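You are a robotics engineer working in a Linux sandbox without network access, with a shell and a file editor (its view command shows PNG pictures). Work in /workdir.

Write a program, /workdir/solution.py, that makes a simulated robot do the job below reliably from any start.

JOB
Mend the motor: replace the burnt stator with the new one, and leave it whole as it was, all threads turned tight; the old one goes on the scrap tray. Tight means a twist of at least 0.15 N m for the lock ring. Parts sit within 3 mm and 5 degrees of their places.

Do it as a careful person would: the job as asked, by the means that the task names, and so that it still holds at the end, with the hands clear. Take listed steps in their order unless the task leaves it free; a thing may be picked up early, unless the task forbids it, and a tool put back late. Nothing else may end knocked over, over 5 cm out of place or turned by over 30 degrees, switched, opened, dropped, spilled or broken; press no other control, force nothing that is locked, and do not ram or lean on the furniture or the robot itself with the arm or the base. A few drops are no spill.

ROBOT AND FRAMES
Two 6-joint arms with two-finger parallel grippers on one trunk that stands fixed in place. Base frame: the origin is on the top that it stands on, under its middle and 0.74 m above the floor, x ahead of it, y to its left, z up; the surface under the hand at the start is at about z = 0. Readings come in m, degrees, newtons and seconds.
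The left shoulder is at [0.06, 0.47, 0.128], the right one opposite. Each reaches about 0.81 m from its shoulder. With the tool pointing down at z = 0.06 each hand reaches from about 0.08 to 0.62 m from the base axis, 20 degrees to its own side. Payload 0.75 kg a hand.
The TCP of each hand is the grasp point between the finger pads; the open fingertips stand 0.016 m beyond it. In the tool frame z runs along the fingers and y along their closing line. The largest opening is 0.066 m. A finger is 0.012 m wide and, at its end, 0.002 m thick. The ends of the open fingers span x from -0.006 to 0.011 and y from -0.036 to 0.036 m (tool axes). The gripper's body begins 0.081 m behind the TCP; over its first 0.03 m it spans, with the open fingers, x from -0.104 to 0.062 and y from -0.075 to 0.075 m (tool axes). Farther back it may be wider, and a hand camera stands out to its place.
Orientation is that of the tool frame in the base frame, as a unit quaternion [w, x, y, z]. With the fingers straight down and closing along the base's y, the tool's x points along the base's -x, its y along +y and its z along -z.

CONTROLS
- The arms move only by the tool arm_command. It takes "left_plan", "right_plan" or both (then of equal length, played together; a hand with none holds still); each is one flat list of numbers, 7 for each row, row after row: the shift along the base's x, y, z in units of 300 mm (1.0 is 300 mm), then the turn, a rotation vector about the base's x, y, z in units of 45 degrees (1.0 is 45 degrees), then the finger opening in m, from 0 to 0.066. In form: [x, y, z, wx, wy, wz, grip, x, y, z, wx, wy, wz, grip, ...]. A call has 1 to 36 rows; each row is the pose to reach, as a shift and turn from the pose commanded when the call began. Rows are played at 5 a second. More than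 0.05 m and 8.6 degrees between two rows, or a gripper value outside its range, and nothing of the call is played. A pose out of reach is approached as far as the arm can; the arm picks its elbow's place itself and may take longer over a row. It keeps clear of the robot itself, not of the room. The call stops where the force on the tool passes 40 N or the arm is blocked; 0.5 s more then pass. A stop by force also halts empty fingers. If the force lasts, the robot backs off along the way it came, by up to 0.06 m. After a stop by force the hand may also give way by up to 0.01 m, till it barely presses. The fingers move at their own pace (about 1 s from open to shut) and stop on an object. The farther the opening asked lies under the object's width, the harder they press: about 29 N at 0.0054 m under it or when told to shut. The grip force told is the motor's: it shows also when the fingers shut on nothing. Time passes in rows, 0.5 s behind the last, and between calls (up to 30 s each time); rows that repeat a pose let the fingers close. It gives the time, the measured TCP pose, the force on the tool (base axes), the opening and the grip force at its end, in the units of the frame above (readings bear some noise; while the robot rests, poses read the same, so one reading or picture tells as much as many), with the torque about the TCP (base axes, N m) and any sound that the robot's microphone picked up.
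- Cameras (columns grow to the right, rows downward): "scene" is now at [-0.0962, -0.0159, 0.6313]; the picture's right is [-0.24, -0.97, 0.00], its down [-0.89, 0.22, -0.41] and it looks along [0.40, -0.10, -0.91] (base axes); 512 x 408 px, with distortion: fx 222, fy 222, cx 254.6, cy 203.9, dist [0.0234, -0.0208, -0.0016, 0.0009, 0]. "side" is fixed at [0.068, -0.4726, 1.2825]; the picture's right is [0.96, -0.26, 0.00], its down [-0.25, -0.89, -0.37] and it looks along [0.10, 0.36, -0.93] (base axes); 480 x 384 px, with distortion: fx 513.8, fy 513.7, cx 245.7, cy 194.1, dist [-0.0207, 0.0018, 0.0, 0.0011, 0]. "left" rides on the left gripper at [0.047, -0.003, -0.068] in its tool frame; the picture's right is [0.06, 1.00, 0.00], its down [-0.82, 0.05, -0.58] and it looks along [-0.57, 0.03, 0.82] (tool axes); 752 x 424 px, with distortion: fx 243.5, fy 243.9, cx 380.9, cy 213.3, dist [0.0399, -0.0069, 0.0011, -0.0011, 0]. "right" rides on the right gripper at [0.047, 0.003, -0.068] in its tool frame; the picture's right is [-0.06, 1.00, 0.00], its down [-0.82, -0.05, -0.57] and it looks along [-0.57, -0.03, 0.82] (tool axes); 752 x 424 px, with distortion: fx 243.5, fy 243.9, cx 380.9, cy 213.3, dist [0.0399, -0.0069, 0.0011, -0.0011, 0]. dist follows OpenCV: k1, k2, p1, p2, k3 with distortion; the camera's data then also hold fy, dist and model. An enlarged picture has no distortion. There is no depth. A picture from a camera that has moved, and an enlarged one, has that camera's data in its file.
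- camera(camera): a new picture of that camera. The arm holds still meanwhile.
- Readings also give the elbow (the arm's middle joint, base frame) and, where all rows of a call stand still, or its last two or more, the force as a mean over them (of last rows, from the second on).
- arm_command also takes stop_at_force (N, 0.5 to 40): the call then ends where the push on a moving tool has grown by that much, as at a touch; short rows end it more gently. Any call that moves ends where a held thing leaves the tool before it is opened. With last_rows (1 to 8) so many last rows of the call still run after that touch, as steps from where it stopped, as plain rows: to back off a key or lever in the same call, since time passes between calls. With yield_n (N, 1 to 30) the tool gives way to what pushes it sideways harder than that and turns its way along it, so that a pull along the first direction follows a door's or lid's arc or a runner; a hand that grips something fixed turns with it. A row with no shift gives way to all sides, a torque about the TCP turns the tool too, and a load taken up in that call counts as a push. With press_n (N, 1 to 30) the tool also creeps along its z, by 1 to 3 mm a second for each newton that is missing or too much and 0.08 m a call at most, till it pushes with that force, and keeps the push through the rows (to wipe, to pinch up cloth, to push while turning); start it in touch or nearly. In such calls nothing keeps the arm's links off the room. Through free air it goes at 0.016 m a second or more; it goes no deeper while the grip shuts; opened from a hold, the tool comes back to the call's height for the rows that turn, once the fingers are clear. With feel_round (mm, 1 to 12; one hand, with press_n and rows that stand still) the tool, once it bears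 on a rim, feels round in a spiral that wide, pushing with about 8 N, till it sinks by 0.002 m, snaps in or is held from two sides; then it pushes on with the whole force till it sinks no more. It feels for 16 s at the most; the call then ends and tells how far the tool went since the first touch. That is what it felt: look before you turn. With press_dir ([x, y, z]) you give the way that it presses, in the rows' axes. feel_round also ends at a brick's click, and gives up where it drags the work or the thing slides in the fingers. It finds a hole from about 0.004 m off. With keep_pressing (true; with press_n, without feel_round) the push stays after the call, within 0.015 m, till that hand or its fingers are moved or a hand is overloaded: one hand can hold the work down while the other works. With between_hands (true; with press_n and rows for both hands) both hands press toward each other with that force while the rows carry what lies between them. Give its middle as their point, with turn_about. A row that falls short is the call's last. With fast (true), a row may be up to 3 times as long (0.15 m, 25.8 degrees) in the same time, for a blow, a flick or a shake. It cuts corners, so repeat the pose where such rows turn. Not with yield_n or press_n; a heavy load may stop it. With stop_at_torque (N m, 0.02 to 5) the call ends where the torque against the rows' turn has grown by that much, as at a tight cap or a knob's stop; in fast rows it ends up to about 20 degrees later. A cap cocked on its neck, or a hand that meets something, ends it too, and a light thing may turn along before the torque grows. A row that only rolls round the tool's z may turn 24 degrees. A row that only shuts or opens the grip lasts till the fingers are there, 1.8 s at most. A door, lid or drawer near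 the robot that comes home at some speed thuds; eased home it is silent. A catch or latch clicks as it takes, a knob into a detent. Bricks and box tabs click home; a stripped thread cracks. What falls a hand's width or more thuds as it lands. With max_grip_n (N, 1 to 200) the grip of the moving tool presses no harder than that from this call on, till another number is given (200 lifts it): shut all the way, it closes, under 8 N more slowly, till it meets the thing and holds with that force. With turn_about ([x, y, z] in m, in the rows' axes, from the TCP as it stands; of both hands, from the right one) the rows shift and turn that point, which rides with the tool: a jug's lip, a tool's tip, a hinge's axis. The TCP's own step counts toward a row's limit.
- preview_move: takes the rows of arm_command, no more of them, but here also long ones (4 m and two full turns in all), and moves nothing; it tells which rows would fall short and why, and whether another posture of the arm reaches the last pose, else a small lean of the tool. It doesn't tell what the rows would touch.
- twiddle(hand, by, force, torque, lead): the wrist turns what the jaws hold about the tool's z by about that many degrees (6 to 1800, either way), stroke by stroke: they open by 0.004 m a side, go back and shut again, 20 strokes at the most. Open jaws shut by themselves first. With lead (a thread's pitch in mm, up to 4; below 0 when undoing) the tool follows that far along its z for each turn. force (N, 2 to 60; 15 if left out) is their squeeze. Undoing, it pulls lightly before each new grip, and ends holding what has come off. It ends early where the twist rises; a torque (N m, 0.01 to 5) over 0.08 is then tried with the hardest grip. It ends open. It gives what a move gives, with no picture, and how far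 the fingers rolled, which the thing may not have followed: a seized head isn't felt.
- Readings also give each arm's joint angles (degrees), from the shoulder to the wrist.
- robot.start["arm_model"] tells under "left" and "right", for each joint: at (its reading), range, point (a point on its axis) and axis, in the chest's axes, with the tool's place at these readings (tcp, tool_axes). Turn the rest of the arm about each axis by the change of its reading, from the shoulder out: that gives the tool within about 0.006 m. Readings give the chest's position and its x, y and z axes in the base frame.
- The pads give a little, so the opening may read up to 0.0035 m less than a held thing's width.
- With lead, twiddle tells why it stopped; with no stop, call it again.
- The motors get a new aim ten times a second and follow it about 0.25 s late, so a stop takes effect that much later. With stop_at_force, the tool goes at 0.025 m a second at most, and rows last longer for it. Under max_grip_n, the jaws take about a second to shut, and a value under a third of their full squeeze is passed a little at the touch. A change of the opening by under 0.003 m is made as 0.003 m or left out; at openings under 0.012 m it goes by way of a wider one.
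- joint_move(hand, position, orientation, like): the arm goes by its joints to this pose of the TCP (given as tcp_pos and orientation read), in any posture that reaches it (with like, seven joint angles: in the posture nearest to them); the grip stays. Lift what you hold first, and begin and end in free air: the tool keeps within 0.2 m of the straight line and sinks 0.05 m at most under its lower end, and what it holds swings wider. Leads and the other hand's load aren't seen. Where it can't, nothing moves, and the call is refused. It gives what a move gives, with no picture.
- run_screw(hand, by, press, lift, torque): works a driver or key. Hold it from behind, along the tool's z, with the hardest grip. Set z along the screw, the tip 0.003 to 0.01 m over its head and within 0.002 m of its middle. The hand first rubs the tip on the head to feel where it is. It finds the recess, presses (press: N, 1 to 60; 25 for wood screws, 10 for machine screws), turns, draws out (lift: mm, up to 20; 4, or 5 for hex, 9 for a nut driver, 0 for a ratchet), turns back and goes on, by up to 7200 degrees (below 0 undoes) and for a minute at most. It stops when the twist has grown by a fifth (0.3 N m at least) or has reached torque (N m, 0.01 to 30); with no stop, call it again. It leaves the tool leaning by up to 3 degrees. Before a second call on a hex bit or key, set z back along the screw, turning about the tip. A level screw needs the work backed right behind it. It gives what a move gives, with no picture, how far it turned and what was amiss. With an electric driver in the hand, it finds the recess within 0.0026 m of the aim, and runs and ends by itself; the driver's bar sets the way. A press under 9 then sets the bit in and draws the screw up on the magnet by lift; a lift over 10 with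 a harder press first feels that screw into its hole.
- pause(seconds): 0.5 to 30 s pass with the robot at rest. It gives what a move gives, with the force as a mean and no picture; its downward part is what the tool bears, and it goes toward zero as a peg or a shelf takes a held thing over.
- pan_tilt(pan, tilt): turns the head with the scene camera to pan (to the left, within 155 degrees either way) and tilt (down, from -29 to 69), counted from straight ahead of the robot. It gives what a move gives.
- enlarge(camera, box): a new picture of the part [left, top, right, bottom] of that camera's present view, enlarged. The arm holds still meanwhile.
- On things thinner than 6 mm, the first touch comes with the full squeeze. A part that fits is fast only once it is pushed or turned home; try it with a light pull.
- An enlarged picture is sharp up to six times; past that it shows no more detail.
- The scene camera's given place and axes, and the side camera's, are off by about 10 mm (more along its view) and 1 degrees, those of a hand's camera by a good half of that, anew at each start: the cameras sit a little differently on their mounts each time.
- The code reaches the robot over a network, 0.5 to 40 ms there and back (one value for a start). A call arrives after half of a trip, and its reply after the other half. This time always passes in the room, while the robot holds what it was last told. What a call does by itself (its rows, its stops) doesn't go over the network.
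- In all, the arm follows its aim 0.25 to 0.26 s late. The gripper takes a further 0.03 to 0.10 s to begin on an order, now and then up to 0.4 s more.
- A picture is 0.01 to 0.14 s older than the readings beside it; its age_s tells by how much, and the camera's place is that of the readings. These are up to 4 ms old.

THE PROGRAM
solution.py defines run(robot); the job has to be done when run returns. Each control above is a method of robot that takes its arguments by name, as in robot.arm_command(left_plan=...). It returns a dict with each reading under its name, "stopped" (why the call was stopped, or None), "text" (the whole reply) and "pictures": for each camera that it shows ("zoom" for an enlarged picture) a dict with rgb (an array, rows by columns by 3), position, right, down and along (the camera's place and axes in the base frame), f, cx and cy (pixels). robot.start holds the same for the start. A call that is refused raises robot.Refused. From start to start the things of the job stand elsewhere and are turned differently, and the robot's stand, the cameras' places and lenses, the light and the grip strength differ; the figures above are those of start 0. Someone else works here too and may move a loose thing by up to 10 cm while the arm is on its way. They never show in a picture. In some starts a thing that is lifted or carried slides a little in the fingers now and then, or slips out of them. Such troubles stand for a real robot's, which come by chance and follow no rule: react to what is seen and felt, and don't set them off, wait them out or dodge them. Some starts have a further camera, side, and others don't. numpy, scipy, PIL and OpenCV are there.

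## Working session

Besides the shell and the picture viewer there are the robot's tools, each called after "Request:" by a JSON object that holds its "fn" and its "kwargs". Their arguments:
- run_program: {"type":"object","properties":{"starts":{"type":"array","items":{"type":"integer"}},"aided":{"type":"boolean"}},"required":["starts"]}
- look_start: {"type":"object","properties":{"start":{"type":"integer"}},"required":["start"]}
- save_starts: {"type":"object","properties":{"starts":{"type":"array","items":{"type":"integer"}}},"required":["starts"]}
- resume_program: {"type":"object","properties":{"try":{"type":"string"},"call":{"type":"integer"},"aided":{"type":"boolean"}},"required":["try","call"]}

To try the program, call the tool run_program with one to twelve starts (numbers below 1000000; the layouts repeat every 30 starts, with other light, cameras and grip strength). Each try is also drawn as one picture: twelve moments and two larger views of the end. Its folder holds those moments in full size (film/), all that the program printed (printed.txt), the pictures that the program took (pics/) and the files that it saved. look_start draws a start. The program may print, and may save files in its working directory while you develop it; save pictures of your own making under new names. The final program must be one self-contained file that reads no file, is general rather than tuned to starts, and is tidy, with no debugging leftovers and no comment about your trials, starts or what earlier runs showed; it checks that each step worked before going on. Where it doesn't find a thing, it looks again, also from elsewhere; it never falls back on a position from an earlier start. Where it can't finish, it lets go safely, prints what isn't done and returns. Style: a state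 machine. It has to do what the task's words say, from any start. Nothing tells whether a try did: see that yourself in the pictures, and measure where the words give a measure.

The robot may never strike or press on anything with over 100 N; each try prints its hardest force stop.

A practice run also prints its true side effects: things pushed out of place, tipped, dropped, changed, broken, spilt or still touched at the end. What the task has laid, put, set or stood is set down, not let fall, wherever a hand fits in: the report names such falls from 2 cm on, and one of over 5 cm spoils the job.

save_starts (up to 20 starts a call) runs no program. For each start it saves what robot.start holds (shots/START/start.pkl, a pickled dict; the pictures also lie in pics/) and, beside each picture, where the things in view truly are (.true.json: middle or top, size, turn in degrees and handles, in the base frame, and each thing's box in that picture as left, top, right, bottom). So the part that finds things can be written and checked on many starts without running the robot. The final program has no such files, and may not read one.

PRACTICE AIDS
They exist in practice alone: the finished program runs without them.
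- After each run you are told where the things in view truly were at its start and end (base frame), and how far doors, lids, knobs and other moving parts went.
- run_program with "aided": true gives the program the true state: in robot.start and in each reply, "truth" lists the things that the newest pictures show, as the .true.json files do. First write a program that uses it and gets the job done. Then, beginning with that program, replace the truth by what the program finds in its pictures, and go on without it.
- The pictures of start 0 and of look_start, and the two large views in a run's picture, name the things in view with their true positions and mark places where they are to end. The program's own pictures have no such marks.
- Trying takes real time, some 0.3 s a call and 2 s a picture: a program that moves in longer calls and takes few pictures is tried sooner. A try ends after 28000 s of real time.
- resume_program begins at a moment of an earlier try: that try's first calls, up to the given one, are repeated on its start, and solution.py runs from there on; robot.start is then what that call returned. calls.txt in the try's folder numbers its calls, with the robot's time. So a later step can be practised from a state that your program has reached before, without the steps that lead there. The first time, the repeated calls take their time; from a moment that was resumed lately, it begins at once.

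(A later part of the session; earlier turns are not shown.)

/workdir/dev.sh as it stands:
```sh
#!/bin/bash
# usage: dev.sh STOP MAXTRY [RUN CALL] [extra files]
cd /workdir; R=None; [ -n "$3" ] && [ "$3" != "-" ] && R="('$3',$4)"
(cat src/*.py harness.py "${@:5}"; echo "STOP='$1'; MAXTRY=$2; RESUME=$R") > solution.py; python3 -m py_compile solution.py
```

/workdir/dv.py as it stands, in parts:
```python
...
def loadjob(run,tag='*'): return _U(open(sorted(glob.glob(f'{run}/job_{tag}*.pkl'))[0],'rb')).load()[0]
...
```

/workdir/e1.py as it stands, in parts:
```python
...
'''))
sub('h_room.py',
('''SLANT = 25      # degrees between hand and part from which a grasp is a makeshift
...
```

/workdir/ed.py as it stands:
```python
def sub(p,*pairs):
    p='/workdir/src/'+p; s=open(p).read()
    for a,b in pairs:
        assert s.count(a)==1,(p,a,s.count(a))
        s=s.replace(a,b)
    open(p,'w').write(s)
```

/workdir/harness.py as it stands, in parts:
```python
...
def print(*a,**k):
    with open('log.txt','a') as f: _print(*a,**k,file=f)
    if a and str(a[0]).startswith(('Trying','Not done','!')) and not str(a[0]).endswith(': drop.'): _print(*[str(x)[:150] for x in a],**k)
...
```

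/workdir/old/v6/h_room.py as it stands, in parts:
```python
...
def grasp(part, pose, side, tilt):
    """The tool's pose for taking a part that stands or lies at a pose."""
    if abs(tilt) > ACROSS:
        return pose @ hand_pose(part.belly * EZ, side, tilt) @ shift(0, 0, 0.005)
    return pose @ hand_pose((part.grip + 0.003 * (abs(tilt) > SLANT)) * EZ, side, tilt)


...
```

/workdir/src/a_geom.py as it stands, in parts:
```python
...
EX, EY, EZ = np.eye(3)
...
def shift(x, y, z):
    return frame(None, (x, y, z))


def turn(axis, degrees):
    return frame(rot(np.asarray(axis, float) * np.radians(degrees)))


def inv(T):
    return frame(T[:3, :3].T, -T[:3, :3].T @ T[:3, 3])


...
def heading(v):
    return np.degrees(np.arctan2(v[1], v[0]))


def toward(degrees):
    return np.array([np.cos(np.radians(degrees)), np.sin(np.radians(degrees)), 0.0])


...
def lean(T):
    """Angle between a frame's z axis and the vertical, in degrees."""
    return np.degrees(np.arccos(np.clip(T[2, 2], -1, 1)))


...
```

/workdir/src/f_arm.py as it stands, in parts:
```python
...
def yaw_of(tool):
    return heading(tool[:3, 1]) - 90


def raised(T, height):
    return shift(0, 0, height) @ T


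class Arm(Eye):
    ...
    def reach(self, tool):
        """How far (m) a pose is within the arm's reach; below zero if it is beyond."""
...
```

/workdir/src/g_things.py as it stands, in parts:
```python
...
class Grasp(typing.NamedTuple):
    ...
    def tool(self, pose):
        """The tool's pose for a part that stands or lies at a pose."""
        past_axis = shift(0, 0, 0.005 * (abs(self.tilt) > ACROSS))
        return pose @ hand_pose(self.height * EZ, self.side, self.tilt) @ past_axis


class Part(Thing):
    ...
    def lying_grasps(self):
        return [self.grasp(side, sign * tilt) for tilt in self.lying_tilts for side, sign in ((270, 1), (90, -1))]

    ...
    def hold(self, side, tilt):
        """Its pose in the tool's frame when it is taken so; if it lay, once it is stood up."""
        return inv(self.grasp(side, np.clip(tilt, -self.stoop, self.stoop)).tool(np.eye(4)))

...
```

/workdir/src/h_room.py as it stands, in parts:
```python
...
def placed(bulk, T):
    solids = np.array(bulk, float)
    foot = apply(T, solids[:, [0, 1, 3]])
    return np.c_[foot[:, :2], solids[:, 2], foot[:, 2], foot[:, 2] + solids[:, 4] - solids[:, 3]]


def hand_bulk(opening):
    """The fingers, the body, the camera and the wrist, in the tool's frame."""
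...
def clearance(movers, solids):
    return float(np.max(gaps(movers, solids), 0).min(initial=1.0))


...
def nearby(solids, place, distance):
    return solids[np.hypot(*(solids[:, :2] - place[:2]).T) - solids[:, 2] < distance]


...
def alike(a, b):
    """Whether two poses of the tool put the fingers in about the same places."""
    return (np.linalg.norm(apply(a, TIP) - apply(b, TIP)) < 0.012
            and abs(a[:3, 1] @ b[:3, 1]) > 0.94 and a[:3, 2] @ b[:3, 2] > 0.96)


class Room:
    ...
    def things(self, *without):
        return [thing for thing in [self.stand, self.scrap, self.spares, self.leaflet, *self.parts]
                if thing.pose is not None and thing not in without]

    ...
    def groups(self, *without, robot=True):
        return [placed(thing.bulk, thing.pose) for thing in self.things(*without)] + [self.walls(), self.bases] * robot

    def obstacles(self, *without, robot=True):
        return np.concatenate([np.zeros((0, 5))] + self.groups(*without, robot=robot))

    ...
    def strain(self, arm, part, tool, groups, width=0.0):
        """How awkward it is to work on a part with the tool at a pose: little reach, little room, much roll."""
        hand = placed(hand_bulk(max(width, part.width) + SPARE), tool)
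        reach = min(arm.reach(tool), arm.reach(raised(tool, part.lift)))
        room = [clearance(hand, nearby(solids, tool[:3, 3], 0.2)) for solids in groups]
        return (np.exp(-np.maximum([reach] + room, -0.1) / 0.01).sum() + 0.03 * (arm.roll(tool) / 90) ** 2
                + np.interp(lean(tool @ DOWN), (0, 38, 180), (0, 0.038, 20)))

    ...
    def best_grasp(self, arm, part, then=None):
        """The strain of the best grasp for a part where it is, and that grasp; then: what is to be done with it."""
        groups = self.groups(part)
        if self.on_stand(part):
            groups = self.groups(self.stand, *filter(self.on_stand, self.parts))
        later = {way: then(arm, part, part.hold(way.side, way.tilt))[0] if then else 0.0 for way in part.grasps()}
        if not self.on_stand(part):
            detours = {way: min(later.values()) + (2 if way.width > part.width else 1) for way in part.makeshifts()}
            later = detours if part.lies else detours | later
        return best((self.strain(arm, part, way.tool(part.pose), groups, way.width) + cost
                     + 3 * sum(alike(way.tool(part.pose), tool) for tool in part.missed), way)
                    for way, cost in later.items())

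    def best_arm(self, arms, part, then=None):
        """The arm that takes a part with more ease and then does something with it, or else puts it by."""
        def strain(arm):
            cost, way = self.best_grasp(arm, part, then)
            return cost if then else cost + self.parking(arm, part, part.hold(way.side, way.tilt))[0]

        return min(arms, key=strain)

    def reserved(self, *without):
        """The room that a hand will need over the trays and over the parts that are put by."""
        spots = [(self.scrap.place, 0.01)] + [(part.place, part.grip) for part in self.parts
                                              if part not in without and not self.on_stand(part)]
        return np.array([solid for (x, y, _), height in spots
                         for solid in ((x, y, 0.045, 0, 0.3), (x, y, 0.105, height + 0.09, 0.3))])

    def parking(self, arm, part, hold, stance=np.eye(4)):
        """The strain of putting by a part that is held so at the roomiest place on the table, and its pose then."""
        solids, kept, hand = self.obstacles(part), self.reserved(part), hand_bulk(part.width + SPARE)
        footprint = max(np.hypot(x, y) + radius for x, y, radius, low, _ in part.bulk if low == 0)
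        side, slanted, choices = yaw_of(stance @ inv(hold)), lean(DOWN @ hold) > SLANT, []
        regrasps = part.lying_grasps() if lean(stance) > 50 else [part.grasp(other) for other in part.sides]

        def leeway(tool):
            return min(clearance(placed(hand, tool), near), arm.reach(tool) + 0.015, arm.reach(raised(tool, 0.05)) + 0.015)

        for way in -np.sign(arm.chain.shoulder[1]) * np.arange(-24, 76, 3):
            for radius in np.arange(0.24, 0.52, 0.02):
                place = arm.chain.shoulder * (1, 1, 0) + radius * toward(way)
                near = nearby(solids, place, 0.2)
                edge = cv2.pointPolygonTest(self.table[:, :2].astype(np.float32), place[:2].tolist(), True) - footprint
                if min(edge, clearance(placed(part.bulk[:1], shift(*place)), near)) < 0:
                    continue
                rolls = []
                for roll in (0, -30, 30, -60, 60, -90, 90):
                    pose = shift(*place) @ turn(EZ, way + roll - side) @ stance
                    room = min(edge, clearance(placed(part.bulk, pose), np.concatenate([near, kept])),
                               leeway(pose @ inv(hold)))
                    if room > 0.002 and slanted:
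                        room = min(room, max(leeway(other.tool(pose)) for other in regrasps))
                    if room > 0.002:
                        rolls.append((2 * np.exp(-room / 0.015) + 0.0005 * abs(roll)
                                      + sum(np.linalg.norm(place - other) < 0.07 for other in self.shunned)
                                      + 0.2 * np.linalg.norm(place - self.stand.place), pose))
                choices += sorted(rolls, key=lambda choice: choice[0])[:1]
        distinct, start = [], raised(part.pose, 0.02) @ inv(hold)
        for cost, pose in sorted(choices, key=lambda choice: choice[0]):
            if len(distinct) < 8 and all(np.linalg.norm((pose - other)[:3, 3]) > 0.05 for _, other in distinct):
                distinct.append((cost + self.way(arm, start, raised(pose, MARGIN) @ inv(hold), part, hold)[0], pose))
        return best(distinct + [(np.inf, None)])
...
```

```bash
cd /workdir && cat src/f_arm.py src/i_sight.py
```

```text
# ---------------------------------------------------------------- an arm with its hand and camera

OPEN = 0.066
DOWN = frame(np.diag([-1.0, 1.0, -1.0]))
SLACK = np.radians([0.27, 0.47, 0.37, 0.13, 0.09, 0.16])    # how far a joint's aim leads before it moves


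class Trouble(Exception):
    """A step didn't work; the message tells what was seen or felt."""


class Eye:
    """A camera of the robot."""

    def __init__(self, robot, name):
        self.robot, self.name = robot, name

    def look(self):
        return View(self.robot.camera(camera=self.name)["pictures"][self.name])

    def closer(self, view, points):
        """The picture and, if it shows more, an enlargement round some points of the camera's frame."""
        pixels, size = view.project(points), np.array([view.width, view.height], float)
        low, high = np.clip([pixels.min(0), pixels.max(0)], 0, size)
        share = max((1.1 * (high - low) / size).max(), 1 / 6)
        if share > 0.7:
            return [view]
        corner = np.clip((low + high - share * size) / 2, 0, (1 - share) * size)
        box = [int(round(pixel)) for pixel in (*corner, *(corner + share * size))]
        return [view, View(self.robot.enlarge(camera=self.name, box=box)["pictures"]["zoom"])]

    def cover(self):
        return Stencil()


class Head(Eye):
    def __init__(self, robot):
        super().__init__(robot, "scene")
        self.told, self.error = np.eye(4), np.eye(4)

    def look(self):
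        view = super().look()
        self.told = view.pose
        return view

    def camera(self):
        return self.told @ self.error


def hand_pose(place, yaw, tilt=0.0):
    """Fingertips' middle at a place, the camera looking toward yaw, the fingers leaning that way by tilt."""
    return shift(*place) @ turn(EZ, yaw) @ turn(EY, -tilt) @ DOWN @ shift(*-TIP)


def yaw_of(tool):
    return heading(tool[:3, 1]) - 90


def raised(T, height):
    return shift(0, 0, height) @ T


class Arm(Eye):
    """Keeps an estimate of where the hand truly is, and moves it through the joints' friction."""

    def __init__(self, robot, name):
        super().__init__(robot, name)
        start = robot.start
        self.chain = Chain(start["arm_model"][name], frame(np.array(start["chest axes"]).T, start["chest position"]))
        self.offsets, self.bias, self.anchored = np.zeros(6), np.eye(4), False
        self.held, self.hold, self.span, self.snapped = None, np.eye(4), 0.0, False
        self.read(start)
        self.aim, self.before, self.slack, self.grip = self.joints, self.joints, np.zeros(6), OPEN
        self.tool_in_camera = inv(View(start["pictures"][name]).pose) @ self.chain.pose(self.joints)

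    def read(self, reply):
        w, x, y, z = reply[self.name + "_orientation"]
        told = frame(Rotation.from_quat([x, y, z, w]).as_matrix(), reply[self.name + "_tcp_pos"])
        joints = np.radians(reply[self.name + "_joint angles"])[Chain.JOINTS]
        T, J = self.chain.forward(joints)
        weight = np.array([5, 5, 5, 0.5, 0.5, 0.5])
        self.joints = joints + np.linalg.lstsq(np.vstack([J * weight[:, None], np.eye(6)]),
                                               np.r_[difference(told, T) * weight, np.zeros(6)], rcond=None)[0]
        self.opening = reply[self.name + "_grip_width"]
        self.force = np.array(reply[self.name + "_ft_force"])
        self.torque = np.array(reply[self.name + "_torque"])
        self.snapped |= any(sound in str(reply.get("heard")) for sound in ("snap", "click"))
        self.carry()
        return reply

    def carry(self):
        if self.held:
            self.held.pose = self.pose() @ self.hold

    def pose(self, joints=None):
        return self.bias @ self.chain.pose((self.joints if joints is None else joints) + self.offsets)

    def tip(self):
        return apply(self.pose(), TIP)

    def camera(self):
        return self.pose() @ inv(self.tool_in_camera)

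    def bearing(self, tool):
        return heading(apply(tool, WRIST) - self.chain.shoulder)

    def roll(self, tool):
        """The hand's yaw, counted from the way that the arm points."""
        return wrap(yaw_of(tool) - self.bearing(tool))

    def reach(self, tool):
        """How far (m) a pose is within the arm's reach; below zero if it is beyond."""
        wrist = apply(inv(self.bias) @ tool, WRIST) - self.chain.shoulder
        flat, swing = np.hypot(*wrist[:2]), heading(wrist) - np.degrees(self.offsets[0]) * self.chain.axes[0, 2]
        span = np.linalg.norm(wrist)
        pitch = np.arctan2(wrist[2], flat) - np.arccos(min(span / self.chain.length, 1))
        bend = np.degrees(np.arccos(tool[:3, 2] @ (np.cos(pitch) * toward(heading(wrist)) + np.sin(pitch) * EZ)))
        return min(self.chain.length - 0.021 - span, flat - 0.22, flat * np.radians(77 - abs(swing)),
                   0.004 * (122 - bend), 0.002 * (168 - abs(self.roll(tool)) - lean(tool @ DOWN)))

    def anchor(self, true_pose):
        """Takes a measured pose of the tool as the truth, and explains what it can by offsets of the joints."""
        spread = np.radians([1.0, 1.0, 1.0, 2.0, 2.0, 4.0])
        noise = np.r_[0.008, 0.008, 0.003, np.radians([0.2, 0.2, 1.0])]
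        for _ in range(3):
            T, J = self.chain.forward(self.joints + self.offsets)
            A = np.vstack([J / noise[:, None], np.diag(1 / spread)])
            self.offsets = self.offsets + np.linalg.lstsq(
                A, np.r_[difference(true_pose, T) / noise, -self.offsets / spread], rcond=None)[0]
        self.bias, self.anchored = true_pose @ inv(self.chain.pose(self.joints + self.offsets)), True
        self.carry()

    def solve(self, poses):
        """Joint angles for poses that follow one another."""
        way = [self.joints + self.offsets]
        for pose in poses:
            way.append(self.chain.solve(inv(self.bias) @ pose, way[-1]))
        return [joints - self.offsets for joints in way[1:]]

    def between(self, start, end, shares):
        """Poses on the way from one to another, with the wrist rolling the way round that its range allows."""
        yaws = [self.bearing(T) + self.roll(T) for T in (start, end)]
        leans = [rotvec(turn(EZ, -yaw) @ T @ inv(DOWN)) for yaw, T in zip(yaws, (start, end))]
        return [shift(*((1 - s) * start[:3, 3] + s * end[:3, 3])) @ turn(EZ, (1 - s) * yaws[0] + s * yaws[1])
                @ frame(rot((1 - s) * leans[0] + s * leans[1])) @ DOWN for s in shares]

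    def line(self, start, end, step=0.03):
        angle = abs(self.roll(end) - self.roll(start)) + abs(self.bearing(end) - self.bearing(start))
        angle = max(angle, np.degrees(np.linalg.norm(difference(end, start)[3:])))
        count = int(np.ceil(max(np.linalg.norm(end[:3, 3] - start[:3, 3]) / step, angle / 7, 1e-3)))
        return self.between(start, end, np.arange(1, count + 1) / count)

    def play(self, way, onward=False):
        """Sends joint angles as rows, each led by what is left of the joint's dead band. Any stop is trouble.

        The rows start from where the joints are, or onward from where they were last sent, as in contact.
        """
        if not onward:
            stuck = np.clip(1 - np.sign(self.slack) * (self.joints - self.before) / np.radians(0.15), 0, 1)
            self.slack = np.clip(self.slack + stuck * (self.aim - self.joints), -SLACK, SLACK)
            self.aim = self.before = self.joints
        origin, lead, rows = self.chain.pose(self.aim), np.zeros(6), []
        for joints in way:
            step = joints - self.aim
            wanted = np.clip(step / np.radians(0.06), -1, 1) * SLACK
            taken = np.where((wanted - self.slack) * step > 0, wanted - self.slack, 0) * (abs(step) > np.radians(0.02))
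            self.aim, self.slack, lead = joints, self.slack + taken, lead + taken
            move = difference(self.chain.pose(joints + lead), origin)
            rows += [*(move[:3] / 0.3), *(np.degrees(move[3:]) / 45), self.grip]
        reply = self.read(self.robot.arm_command(**{self.name + "_plan": [float(x) for x in rows]}))
        stop = reply["stopped"] or next((key for key in reply if "out of reach" in key), None)
        if stop:
            self.aim, self.slack = self.joints, np.zeros(6)
            raise Trouble(f"the {self.name} arm was stopped: {stop}")

    def follow(self, poses):
        """Goes through poses and comes to rest."""
        way = self.solve(poses)
        way += way[-1:]
        for count, rows in enumerate(np.array_split(way, int(np.ceil(len(way) / 30)))):
            self.play(rows, onward=count > 0)

    def move(self, target, step=0.03):
        self.follow(self.line(self.pose(), target, step))

    def miss(self, target, point=TIP):
        now = self.pose()
        return np.r_[apply(target, point) - apply(now, point), difference(target, now)[3:]]

    def jacobian(self, point):
        T, J = self.chain.forward(self.joints + self.offsets)
        J[:3] += np.cross(J[3:].T, T[:3, :3] @ point).T
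        return J

    def settle(self, target, point=TIP, within=0.0007, degrees=0.8, height=0.0012, tries=6):
        """Brings a point that rides with the tool to its target; the wrist trims what the big joints can't."""
        weight = 1 / np.r_[within, within, height, [np.radians(degrees)] * 3]
        for _ in range(tries):
            miss = self.miss(target, point) * weight
            if max(np.linalg.norm(part) for part in np.split(miss, [2, 3])) < 1:
                return True
            J = self.jacobian(point)
            A, choices = J * weight[:, None], []
            for still in range(8):
                free = np.array([not still & 1, not still & 2, not still & 4, True, True, True])
                step = np.zeros(6)
                step[free] = np.linalg.solve(A[:, free].T @ A[:, free] + 2e3 * np.eye(free.sum()), A[:, free].T @ miss)
                choices.append((np.sum((A @ step - miss) ** 2) + 0.25 * free.sum(), step))
            step = best(choices)[1]
            size = max(np.linalg.norm(J[:3] @ step) / 0.025, np.linalg.norm(J[3:] @ step) / np.radians(5), 1)
            self.play([self.joints + step / size] * 3)
        return False

    def steer(self, target, point, drop):
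        """One short step: the arm sinks by drop while the wrist brings a point over its target."""
        step = self.solve([raised(self.pose(), -drop)])[0] - self.joints
        weight = 1 / np.r_[0.0003, 0.0003, np.radians(1)]
        A = self.jacobian(point)[[0, 1, 5], 3:] * weight[:, None]
        step[3:] += 0.7 * np.linalg.solve(A.T @ A + 2e3 * np.eye(3), A.T @ (self.miss(target, point)[[0, 1, 5]] * weight))
        self.play([self.joints + step] * 2)

    def relax(self):
        """Takes back what the arm was sent beyond where it has got to, so that it stops pushing."""
        self.play([(self.aim + self.joints) / 2] + [self.joints] * 2, onward=True)

        self.grip = opening
        self.play([self.aim] * 2, onward=True)

    def feel(self, way, force, distance):
        """Goes up (way 1) or down (-1) in short steps till it is held back by a force or hears a snap. Tells if so."""
        start, free, was, self.snapped = self.pose(), None, self.tip()[2], False
        for step in range(1, int(distance / 0.002) + 1):
            self.play(self.solve([raised(start, 0.002 * way * step)]), onward=step > 1)
            against, height = -way * self.force[2], self.tip()[2]
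            behind_aim = way * (self.pose(self.aim) - self.pose())[2, 3]
            if self.snapped or against > 35:
                return True
            if free is None or way * (height - was) > 0.0012:
                free = against if free is None else min(against, free + 1.0)
            elif against - free > force or behind_aim > 0.003 + force / 700:
                return True
            was = height
        return False

    def holds(self):
        """Whether the fingers are as far apart as what they were shut on is wide."""
        return self.span - 0.004 < self.opening < self.span + 0.002

    def cover(self):
        return finger_cover(self.tool_in_camera, self.opening)


# ---------------------------------------------------------------- keeping the room up to date from pictures

GOOD = 0.55     # the share of a model's edges that has to agree with a picture
CLEAR = 0.7     # the share from which no other pose is tried
SURE = 0.77     # the share from which no other place is tried


class Lost(Trouble):
    def __init__(self, thing, how="isn't seen where it was expected"):
        super().__init__(f"the {thing.name} {how}")
        self.thing = thing


class Sight:
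    def __init__(self, room):
        self.room = room

    def hidden(self, eye, thing, pose=None):
        """What hides a thing from an eye. With the pose in which it sees the stand, all that is on that goes along."""
        room = self.room
        poses = {other: inv(eye.camera()) @ other.pose for other in room.things(thing) if other.solids}
        if pose is not None:
            poses |= {part: pose @ inv(room.stand.pose) @ part.pose for part in filter(room.on_stand, room.parts)}
        return hidden_by(poses, eye.cover())

    def note(self, eye, views, thing, fit):
        """Takes a fit as a thing's pose."""
        room, pose = self.room, eye.camera() @ fit.pose
        if lean(pose) < 5 or thing not in room.parts:
            pose = upright(pose)
        elif lean(pose) > 50:
            pose = levelled(pose)
        pose[2, 3] *= thing in room.parts
        if thing is room.stand:
            room.move_stand(pose)
        thing.pose = pose
        if thing in room.parts:
            if room.on_stand(thing):
                thing.pose[:3, 3] = (*room.stand.place[:2], max(thing.place[2], thing.seat))
            self.note_turn(eye, views, thing)

    def note_turn(self, eye, views, part):
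        """Takes a part's turn from its pattern, as the sharpest picture that holds all of it shows it."""
        if part.pattern and not part.lies:
            T, hidden = inv(eye.camera()) @ part.pose, self.hidden(eye, part)
            rim = apply(T, circle(part.pattern[1][-1], part.pattern[2], "").points)
            view = views[-1] if views[-1].inside(views[-1].project(rim)).mean() > 0.8 else views[0]
            part.pose = part.pose @ turn(EZ, pattern_turn(view, part, T, hidden) or 0)

    def search(self, eye, view, thing, centre, span, tries=4, least=GOOD):
        """Looks for a thing within span of a place, first where nothing else is known. Gives its fit, or None."""
        camera, hidden = eye.camera(), self.hidden(eye, thing)
        places = sweep(view, camera, thing, centre, span, hidden)[:25]
        taken = behind(camera[:3, 3], places + thing.mark[2] * EZ, self.room.obstacles(thing, robot=False))
        slack = [0.02, 0.02, 0.01 if isinstance(eye, Arm) or thing.period else 0.003, 1.5, 1.5, 10]
        found = []
        for place in places[np.argsort(taken, kind="stable")][:tries]:
            views = eye.closer(view, apply(inv(camera), place + thing.detail))
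            fit = align(views, camera, thing, place, thing.stances(), slack, hidden)
            if fit.share() < CLEAR and thing in self.room.parts and isinstance(eye, Arm):
                fallen = align(views, camera, thing, place, thing.tumbles(), [0.02, 0.02, 0.02, 15, 15, 15], hidden)
                fit = fallen if fallen.share() > max(fit.share() + 0.1, thing.proof) else fit
            if fit.share() > least and fit.shown > (0.45 if thing in self.room.parts else 0.3):
                found.append((-fit.share(), views, fit))
                if fit.share() > SURE:
                    break
        if not found:
            return None
        _, views, fit = best(found)
        self.note(eye, views, thing, fit)
        return fit

    def locate(self, arm, part, views=None, least=GOOD):
        """Measures the pose of a part that is about where it is believed to be. Tells whether it is there."""
        camera, hidden = arm.camera(), self.hidden(arm, part)
        guess, slack = inv(camera) @ part.pose, [0.01, 0.01, 0.005, 1, 1, 5]
        views = views or arm.closer(arm.look(), apply(guess, part.detail))
        fit = refine(views, part.model, guess, slack, [20, 12, 8, 5, 4], hidden)
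        if fit.share() < CLEAR:
            fit = max(fit, align(views, camera, part, part.place, part.stances(), slack, hidden), key=Fit.share)
        there = fit.share() > least and fit.shown > 0.45 and np.linalg.norm((fit.pose - guess)[:3, 3]) < 0.03
        if there:
            self.note(arm, views, part, fit)
        return there

    def seated(self, arm, part, views, least=GOOD):
        """Tells whether a part is on the stand, and measures its pose there."""
        there = self.tube_covered(arm, views[-1]) if part is self.room.old else self.locate(arm, part, views, least)
        return there and self.room.on_stand(part)

    def tube_covered(self, arm, view):
        """Whether something dark hides the middle of the stand's bright tube, as the burnt stator does."""
        T = inv(arm.camera()) @ self.room.stand.pose
        front = 0.0055 * unit(inv(T)[:3, 3] * (1, 1, 0))
        pixels = view.project(apply(T, front + np.array([0.069, 0.07, 0.071, 0.081, 0.082, 0.083])[:, None] * EZ))
        middle, top = -view.sample(view.map("dark"), pixels).reshape(2, 3).mean(1)
        return middle < 0.79 * top

    def fingers(self, arm):
        """Fits the fingers in the hand's camera, which tells how that sits on the hand."""
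        views = arm.closer(arm.look(), apply(arm.tool_in_camera, finger_edges(arm.opening).points))
        return find_fingers(views, arm.tool_in_camera, arm.opening)

    def stand(self, arm, detail=None):
        """Measures the hand's pose against the stand, and the held part's in the hand. Gives the pictures."""
        stand, view = self.room.stand, arm.look()
        if arm.held:
            self.hold(arm, [view])
        guess, slack = inv(arm.camera()) @ stand.pose, [0.005] * 3 + [1.0] * 3
        fit = refine([view], stand.model, guess, slack, [30, 20, 12, 8, 5], self.hidden(arm, stand))
        if fit.share() < CLEAR or not arm.anchored:
            other = self.stand_near(arm, view, guess)
            fit = other if other.share() > fit.share() + 0.1 * arm.anchored else fit
        if fit.share() < GOOD:
            raise Lost(stand)
        views = [view] if detail is None else arm.closer(view, apply(fit.pose @ inv(stand.pose), detail))
        fit = refine(views, stand.model, fit.pose, slack, [8, 5, 4], self.hidden(arm, stand, fit.pose))
        if arm.held:
            self.hold(arm, views)
        if arm.anchored and np.linalg.norm((fit.pose - guess)[:3, 3]) > 0.015:
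            self.note(arm, views, stand, fit)
        arm.anchor(stand.pose @ inv(fit.pose) @ arm.tool_in_camera)
        return views

    def stand_near(self, arm, view, guess):
        """The best fit of the stand within some centimetres and degrees of a guess."""
        stand, place, tries, fits = self.room.stand, guess[:3, 3], [], []
        for roll, scale in itertools.product((-5, 0, 5), (0.92, 1, 1.08)):
            pose = shift(*scale * place) @ turn(unit(place), roll) @ frame(guess[:3, :3])
            tries.append(best_shift(view, stand.model, pose, 0.2, self.hidden(arm, stand, pose)))
        for pose, _ in sorted(tries, key=lambda t: -t[1])[:3]:
            for reaches in ([40, 25], [25, 15], [15, 8, 5]):
                fit = refine([view], stand.model, pose, [0.03] * 3 + [5] * 3, reaches, self.hidden(arm, stand, pose), guess)
                pose = fit.pose
            fits.append(fit)
        return max(fits, key=Fit.share)

    def hold(self, arm, views=None):
        """Measures how the held part sits in the fingers, where it may have slid or turned."""
        part, guess, cover = arm.held, arm.tool_in_camera @ arm.hold, arm.cover()
        views = views or arm.closer(arm.look(), apply(guess, part.detail))
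        fit = refine(views, part.model, guess, [0.002] * 3 + [2] * 3, [20, 12, 8, 5, 4], cover)
        if fit.share() < CLEAR:
            for swing in (0, -5, 5, -10, 10, -20, 20):
                swung = arm.tool_in_camera @ shift(*TIP) @ turn(EY, swing) @ shift(*-TIP) @ arm.hold
                start = best_shift(views[0], part.model, swung, 0.08, cover)[0]
                other = refine(views, part.model, start, [0.005] * 3 + [3, 3, 8], [30, 20, 12, 8, 5, 4], cover, swung)
                fit = other if other.share() > fit.share() + 0.03 else fit
        if fit.share() > GOOD - 0.1:
            arm.hold = inv(arm.tool_in_camera) @ fit.pose
            arm.carry()
```

```bash
cd /workdir && cat > t_x.py <<'E'
from t_bench import *
job=loadjob('runs/047_start66','167_'); r=job.room; p=r.rotor; arm=job.right
for q in r.parts: q.missed=[]
for t in r.things(): print(t.name,t.place,t.yaw)
_,g=r.best_grasp(arm,p); hold=inv(g.tool(p.pose))@p.pose; print(g)
solids,kept,hand=r.obstacles(p),r.reserved(p),hand_bulk(p.width+SPARE)
for L in (111,):
  stance=shift(0,0,.029)@turn(EX,L); side=yaw_of(stance@inv(hold)); out=[]
  print(placed(p.bulk,stance))
  for way in np.arange(-24,76,3):
    for radius in np.arange(.24,.52,.02):
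        place=arm.chain.shoulder*(1,1,0)+radius*toward(way); near=nearby(solids,place,.2)
        edge=cv2.pointPolygonTest(r.table[:,:2].astype(np.float32),place[:2].tolist(),True)-.019
        for roll in range(-150,151,30):
            pose=shift(*place)@turn(EZ,way+roll-side)@stance; rest=shift(*place)@turn(EZ,way+roll-side)@shift(0,0,.029)@turn(EX,111)
            lw=lambda t:(clearance(placed(hand,t),near),min(arm.reach(t),arm.reach(raised(t,.05)))+.015)
            v=[edge,clearance(placed(p.bulk,pose),near),clearance(placed(p.bulk,pose),kept),*lw(pose@inv(hold)),*max((lw(o.tool(rest)) for o in p.lying_grasps()),key=min)]
            out.append((min(v[:2]+v[3:]),place[:2].round(2),roll,np.round(v,3)))
  out.sort(key=lambda o:-o[0]); print(L)
  for o in out[:12]: print(*o[1:])
E
python3 t_x.py; ls runs/047_start66/*.png runs/047_start66/film
```

```text
thrust stand [ 0.2096 -0.0879  0.    ] -10.282722138769184
scrap tray [ 0.2673 -0.2912  0.    ] 5.552862998999277
spares tray [0.3545 0.23   0.    ] 0.0
leaflet [ 0.39 -0.14  0.  ] 0.0
wire guard [ 0.4008 -0.5225 -0.0012] -53.19207379355547
rotor [ 0.1085 -0.1966  0.0192] 134.66605546011857
lock ring [ 0.2096 -0.0879  0.0772] -10.282722138769184
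burnt stator [ 0.2096 -0.0879  0.0622] -10.282722138769184
new stator [0.3545 0.23   0.0016] 7.110291463263252
Grasp(side=290, tilt=85, height=0.014, width=0.0376)
[[ 0.      0.      0.019   0.029   0.073 ]
 [ 0.      0.      0.01    0.029   0.083 ]
 [-0.08   -0.0317  0.011   0.0168  0.0268]
 [-0.064  -0.0317  0.011   0.0168  0.0268]
 [-0.048  -0.0317  0.011   0.0168  0.0268]
 [-0.032  -0.0317  0.011   0.0168  0.0268]
 [-0.016  -0.0317  0.011   0.0168  0.0268]
 [ 0.     -0.0317  0.011   0.0168  0.0268]
 [ 0.016  -0.0317  0.011   0.0168  0.0268]
 [ 0.032  -0.0317  0.011   0.0168  0.0268]
 [ 0.048  -0.0317  0.011   0.0168  0.0268]
 [ 0.064  -0.0317  0.011   0.0168  0.0268]
 [ 0.08   -0.0317  0.011   0.0168  0.0268]]
111
[ 0.13 -0.24] -90 [0.098 0.001 0.027 0.005 0.003 0.003 0.013]
[ 0.12 -0.24] -90 [ 0.101  0.001  0.031  0.003  0.003 -0.001  0.107]
[ 0.29 -0.54] -90 [ 0.005  0.001  0.022 -0.003  0.008  0.004  0.013]
[ 0.32 -0.43] 120 [ 0.078  0.001  0.027  0.003  0.072 -0.001 -0.003]
[ 0.49 -0.63] -60 [-0.004  0.02   0.079  0.004  0.104  0.005  0.007]
[ 0.3  -0.58] -90 [-0.005  0.001  0.052  0.002  0.026  0.025  0.129]
[ 0.3  -0.58] -60 [-0.005  0.001  0.012 -0.003  0.088 -0.002  0.143]
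[ 0.29 -0.42] 90 [ 0.079  0.007  0.017  0.005  0.107 -0.005  0.07 ]
[ 0.35 -0.07] 90 [ 0.064 -0.     0.073 -0.     0.023 -0.005  0.035]
[ 0.28 -0.56] -90 [-0.005  0.001  0.039  0.006  0.008  0.015  0.113]
[ 0.17 -0.19] -120 [ 0.157 -0.002  0.027  0.007 -0.005  0.001  0.07 ]
[ 0.29 -0.41] 90 [ 0.083 -0.005  0.017  0.003  0.107 -0.005  0.032]
runs/047_start66/film.png

runs/047_start66/film:
00_0s.png
01_23s.png
02_43s.png
03_68s.png
04_91s.png
05_116s.png
06_134s.png
07_161s.png
08_196s.png
09_247s.png
10_290s.png
11_343s.png
```

```bash
cd /workdir && cat > t_e.py <<'E'
from ed import sub
sub('h_room.py',
("""        regrasps = part.lying_grasps() if lean(stance) > 50 else [part.grasp(other) for other in part.sides]
""","""        regrasps = part.lying_grasps() if lean(stance) > 50 else [part.grasp(other) for other in part.sides]
        least, widest = (-0.004, 120) if slanted else (0.002, 90)
"""),
("for roll in (0, -30, 30, -60, 60, -90, 90):","for roll in range(-widest, widest + 1, 30):"),
("if room > 0.002 and slanted:","if room > least and slanted:"),
("                    if room > 0.002:\n","                    if room > least:\n"))
E
python3 t_e.py; cat > t_x.py <<'E'
from t_bench import *
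import time
for run,tag in (('runs/047_start66','167_'),('runs/047_start74','612_'),('runs/045_start16','*RECOVER')):
    job=loadjob(run,tag); r=job.room; p=r.rotor
    for q in r.parts: q.missed=[]
    print(run,p.place,lean(p.pose),heading(p.pose[:3,2]))
    arm=r.best_arm(job.arms,p); c,g=r.best_grasp(arm,p); hold=inv(g.tool(p.pose))@p.pose; print(arm.name,c,g)
    t=time.process_time()
    if g.width>p.width:
        c,pose=r.parking(arm,p,hold,shift(0,0,.029)@turn(EX,111)); print(' lay',c,pose[:3,3],heading(pose[:3,2]),time.process_time()-t)
        p.pose=pose; c,g=r.best_grasp(arm,p); print(' then',c,g); hold=inv(g.tool(p.pose))@p.pose
    h=p.hold(90,-90*np.sign(hold[0,2]))
    c,pose=r.parking(arm,p,h); print(' stand',c,pose is not None and pose[:3,3])
    p.pose=pose; print(r.best_grasp(arm,p))
E
python3 t_x.py
```

```text
runs/047_start66 [ 0.1085 -0.1966  0.0192] 90.14762161126613 44.66605546011858
right 2.8143520885563444 Grasp(side=290, tilt=85, height=0.014, width=0.0376)
 lay 2.871184983062192 [ 0.3167 -0.4292  0.029 ] 136.43143523508866 0.8545534400000001
 then 2.865756409455284 Grasp(side=110, tilt=-85, height=0.014, width=0.0376)
 stand 3.257783272630625 [ 0.3072 -0.3896  0.    ]
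(np.float64(0.23379276701327986), Grasp(side=270, tilt=8, height=0.0445, width=0.018))
runs/047_start74 [ 0.3665 -0.0501  0.0296] 110.95348323884113 118.59545073814786
left 2.393915232902898 Grasp(side=90, tilt=-98, height=0.014, width=0.0376)
 lay 0.6866763221586601 [0.2971 0.5076 0.029 ] 99.0 2.25088313
 then 1.0520642758029621 Grasp(side=270, tilt=73, height=0.051, width=0.018)
 stand 7.804104980979969 [0.2246 0.2435 0.    ]
(np.float64(0.05902749774818672), Grasp(side=90, tilt=0, height=0.0445, width=0.018))
runs/045_start16 [ 0.1901 -0.0782  0.0226] 107.80254199101743 176.5363459927211
right 2.6916180757735306 Grasp(side=70, tilt=-111, height=0.014, width=0.0376)
 lay 0.3740517258313145 [ 0.3883 -0.382   0.029 ] -112.43143523508888 2.5964112790000016
 then 1.0795918033044822 Grasp(side=90, tilt=-73, height=0.051, width=0.018)
 stand 0.3004537141691207 [ 0.3452 -0.3773  0.    ]
(np.float64(0.014909276561341304), Grasp(side=90, tilt=0, height=0.0445, width=0.018))
```

```bash
cd /workdir && cat > t_x.py <<'E'
from t_bench import *
import time
for run,tag in (('runs/047_start66','167_'),('runs/047_start74','612_'),('runs/045_start16','*RECOVER')):
    job=loadjob(run,tag); r=job.room; p=r.rotor
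    for q in r.parts: q.missed=[]
    def show(arm):
        G=r.groups(p)
        for w in p.lying_grasps():
            T=w.tool(p.pose); hand=placed(hand_bulk(p.width+SPARE),T)
            print('   ',arm.name,w.side,round(r.strain(arm,p,T,G),2),'reach',round(arm.reach(T),3),[round(clearance(hand,nearby(s,T[:3,3],.2)),3) for s in G])
    print(run)
    arm=r.best_arm(job.arms,p); c,g=r.best_grasp(arm,p); hold=inv(g.tool(p.pose))@p.pose; print(arm.name,c,g)
    for a in job.arms: show(a)
    c,pose=r.parking(arm,p,hold,shift(0,0,.029)@turn(EX,111)); p.pose=pose; print(' laid'); show(arm)
E
python3 t_x.py; grep -n "grip:" runs/04[4-7]_start*/log.txt | grep "tilt -\?73" | head
```

```text
runs/047_start66
right 2.8143520885563444 Grasp(side=290, tilt=85, height=0.014, width=0.0376)
    left 270 32.37 reach -0.025 [-0.012, 0.048, 1.0, 1.0, 1.0, -0.002, 0.007, 1.0, 0.088, 1.0]
    left 90 40.85 reach -0.027 [-0.012, 0.051, 1.0, 1.0, 1.0, 0.003, 0.003, 1.0, 0.086, 1.0]
    right 270 5.06 reach 0.042 [-0.012, 0.048, 1.0, 1.0, 1.0, -0.002, 0.007, 1.0, 0.088, 1.0]
    right 90 6.93 reach -0.008 [-0.012, 0.051, 1.0, 1.0, 1.0, 0.003, 0.003, 1.0, 0.086, 1.0]
 laid
    right 270 7.36 reach -0.018 [0.06, -0.001, 1.0, 0.067, 0.055, 1.0, 1.0, 1.0, 1.0, 0.03]
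    right 90 7.27 reach -0.019 [1.0, 0.003, 1.0, 0.06, 0.04, 1.0, 1.0, 1.0, 1.0, 0.03]
runs/047_start74
left 2.393915232902898 Grasp(side=90, tilt=-98, height=0.014, width=0.0376)
    left 270 12676.78 reach -0.094 [-0.032, 0.123, 1.0, 0.056, 1.0, -0.004, 1.0, -0.008, 1.0, 1.0]
    left 90 23.4 reach 0.136 [-0.028, 0.116, 1.0, 0.056, 1.0, -0.01, 1.0, -0.014, 1.0, 1.0]
    right 270 81.26 reach -0.035 [-0.032, 0.123, 1.0, 0.056, 1.0, -0.004, 1.0, -0.008, 1.0, 1.0]
    right 90 67.39 reach -0.032 [-0.028, 0.116, 1.0, 0.056, 1.0, -0.01, 1.0, -0.014, 1.0, 1.0]
 laid
    left 270 0.05 reach 0.082 [1.0, 1.0, 0.136, 1.0, 0.059, 1.0, 1.0, 1.0, 1.0, 0.073]
    left 90 0.58 reach 0.008 [1.0, 1.0, 0.136, 1.0, 0.045, 1.0, 1.0, 1.0, 1.0, 0.064]
runs/045_start16
right 2.6916180757735306 Grasp(side=70, tilt=-111, height=0.014, width=0.0376)
    left 270 22050.85 reach -0.176 [0.008, 0.057, 1.0, 1.0, 1.0, 0.063, 0.059, 1.0, -0.032, 1.0]
    left 90 22031.47 reach -0.172 [0.007, 0.052, 1.0, 1.0, 1.0, 0.049, 0.05, 1.0, -0.015, 1.0]
    right 270 22050.84 reach -0.151 [0.008, 0.057, 1.0, 1.0, 1.0, 0.063, 0.059, 1.0, -0.032, 1.0]
    right 90 22031.48 reach -0.147 [0.007, 0.052, 1.0, 1.0, 1.0, 0.049, 0.05, 1.0, -0.015, 1.0]
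 laid
    right 270 0.09 reach 0.041 [1.0, 0.119, 1.0, 1.0, 1.0, 1.0, 1.0, 1.0, 1.0, 1.0]
    right 90 0.08 reach 0.041 [1.0, 0.116, 1.0, 1.0, 1.0, 1.0, 1.0, 1.0, 1.0, 1.0]
runs/044_start15/log.txt:44:  [107] grip: tilt 73 hold [ 5.4  0.1 -2.2] r tip=[ 192.1 -264.4    5.2] roll=21 lean=[-0.2 40.3] F=[-0.6 -4.1  8.8] w=0.0166 part=[ 192.3 -308.1   27.7] lean 113.0 yaw -179.6
```

```bash
cd /workdir && cat > t_e.py <<'E'
from ed import sub
sub('h_room.py',
("(2 if way.width > part.width else 1)","(4 if way.width > part.width else 1)"),
("+ 3 * sum(alike(","+ 5 * any(alike("))
E
python3 t_e.py; ./dev.sh END 7 047_start74 593; ls runs/047_start74/job_* runs/047_start66/job_* runs/045_start16/job_*
```

```text
runs/045_start16/job_100_ROTOR_OFF.pkl
runs/045_start16/job_102_RECOVER.pkl
runs/045_start16/job_106_ROTOR_OFF.pkl
runs/045_start16/job_108_RECOVER.pkl
runs/045_start16/job_112_ROTOR_OFF.pkl
runs/045_start16/job_114_RECOVER.pkl
runs/045_start16/job_118_ROTOR_OFF.pkl
runs/045_start16/job_120_RECOVER.pkl
runs/045_start16/job_124_LET_GO.pkl
runs/045_start16/job_125_END.pkl
runs/045_start16/job_21_GUARD_OFF.pkl
runs/045_start16/job_56_ROTOR_OFF.pkl
runs/045_start16/job_78_RECOVER.pkl
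runs/045_start16/job_94_ROTOR_OFF.pkl
runs/045_start16/job_96_RECOVER.pkl
runs/047_start66/job_152_ROTOR_OFF.pkl
runs/047_start66/job_163_RECOVER.pkl
runs/047_start66/job_167_ROTOR_OFF.pkl
runs/047_start66/job_180_RECOVER.pkl
runs/047_start66/job_184_ROTOR_OFF.pkl
runs/047_start66/job_197_RECOVER.pkl
runs/047_start66/job_201_ROTOR_OFF.pkl
runs/047_start66/job_214_RECOVER.pkl
runs/047_start66/job_218_ROTOR_OFF.pkl
runs/047_start66/job_231_RECOVER.pkl
runs/047_start66/job_235_LET_GO.pkl
runs/047_start66/job_237_END.pkl
runs/047_start66/job_23_GUARD_OFF.pkl
runs/047_start66/job_51_ROTOR_OFF.pkl
runs/047_start66/job_67_RECOVER.pkl
runs/047_start74/job_182_SCRAP_STATOR.pkl
runs/047_start74/job_18_GUARD_OFF.pkl
runs/047_start74/job_220_FIT_STATOR.pkl
runs/047_start74/job_272_RING_ON.pkl
runs/047_start74/job_313_TIGHTEN.pkl
runs/047_start74/job_511_ROTOR_ON.pkl
runs/047_start74/job_53_ROTOR_OFF.pkl
runs/047_start74/job_571_RECOVER.pkl
runs/047_start74/job_575_ROTOR_ON.pkl
runs/047_start74/job_581_RECOVER.pkl
runs/047_start74/job_593_ROTOR_ON.pkl
runs/047_start74/job_608_RECOVER.pkl
runs/047_start74/job_612_ROTOR_ON.pkl
runs/047_start74/job_629_RECOVER.pkl
runs/047_start74/job_633_ROTOR_ON.pkl
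runs/047_start74/job_650_RECOVER.pkl
runs/047_start74/job_654_ROTOR_ON.pkl
runs/047_start74/job_671_RECOVER.pkl
runs/047_start74/job_675_LET_GO.pkl
runs/047_start74/job_678_END.pkl
runs/047_start74/job_89_RING_OFF.pkl
```

Request:
{"fn": "resume_program", "kwargs": {"try": "047_start74", "call": 593, "aided": true}}

```text
start 74: the program ran to its end; ended at 934 s after 200 calls; force stops 0; side effects: none; picture: runs/048_start74/film.png
truly, at the start (base frame, m): thrust stand middle [0.263, 0.073, 0.043], turned -122.0 degrees; new stator middle [0.337, 0.332, 0.012], turned -108.0 degrees; propeller rotor middle [0.263, 0.073, 0.087], turned -122.0 degrees; wire guard middle [0.263, 0.073, 0.085], turned -122.0 degrees; scrap tray top [0.381, -0.225, 0.004], turned -102.0 degrees; spares tray middle [0.337, 0.332, 0.007], turned -108.0 degrees; motor leaflet middle [0.542, 0.095, 0.133], turned -95.0 degrees; scrap tray middle [0.381, -0.225, 0.014], turned -102.0 degrees
truly, at the end (base frame, m): thrust stand middle [0.262, 0.075, 0.043], turned -122.0 degrees; new stator middle [0.263, 0.075, 0.069], turned -151.0 degrees; lock ring middle [0.262, 0.075, 0.08], turned 18.0 degrees; propeller rotor middle [0.262, 0.075, 0.087], turned 58.0 degrees; wire guard middle [0.262, 0.075, 0.085], turned -122.0 degrees; burnt stator middle [0.382, -0.222, 0.012], turned -165.0 degrees; scrap tray top [0.381, -0.225, 0.004], turned -102.0 degrees; spares tray middle [0.337, 0.332, 0.007], turned -108.0 degrees; scrap tray middle [0.381, -0.225, 0.014], turned -102.0 degrees; motor leaflet middle [0.542, 0.095, 0.133], turned -95.0 degrees
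!== END call 793 t=934.2 real 202s cpu 11s
```

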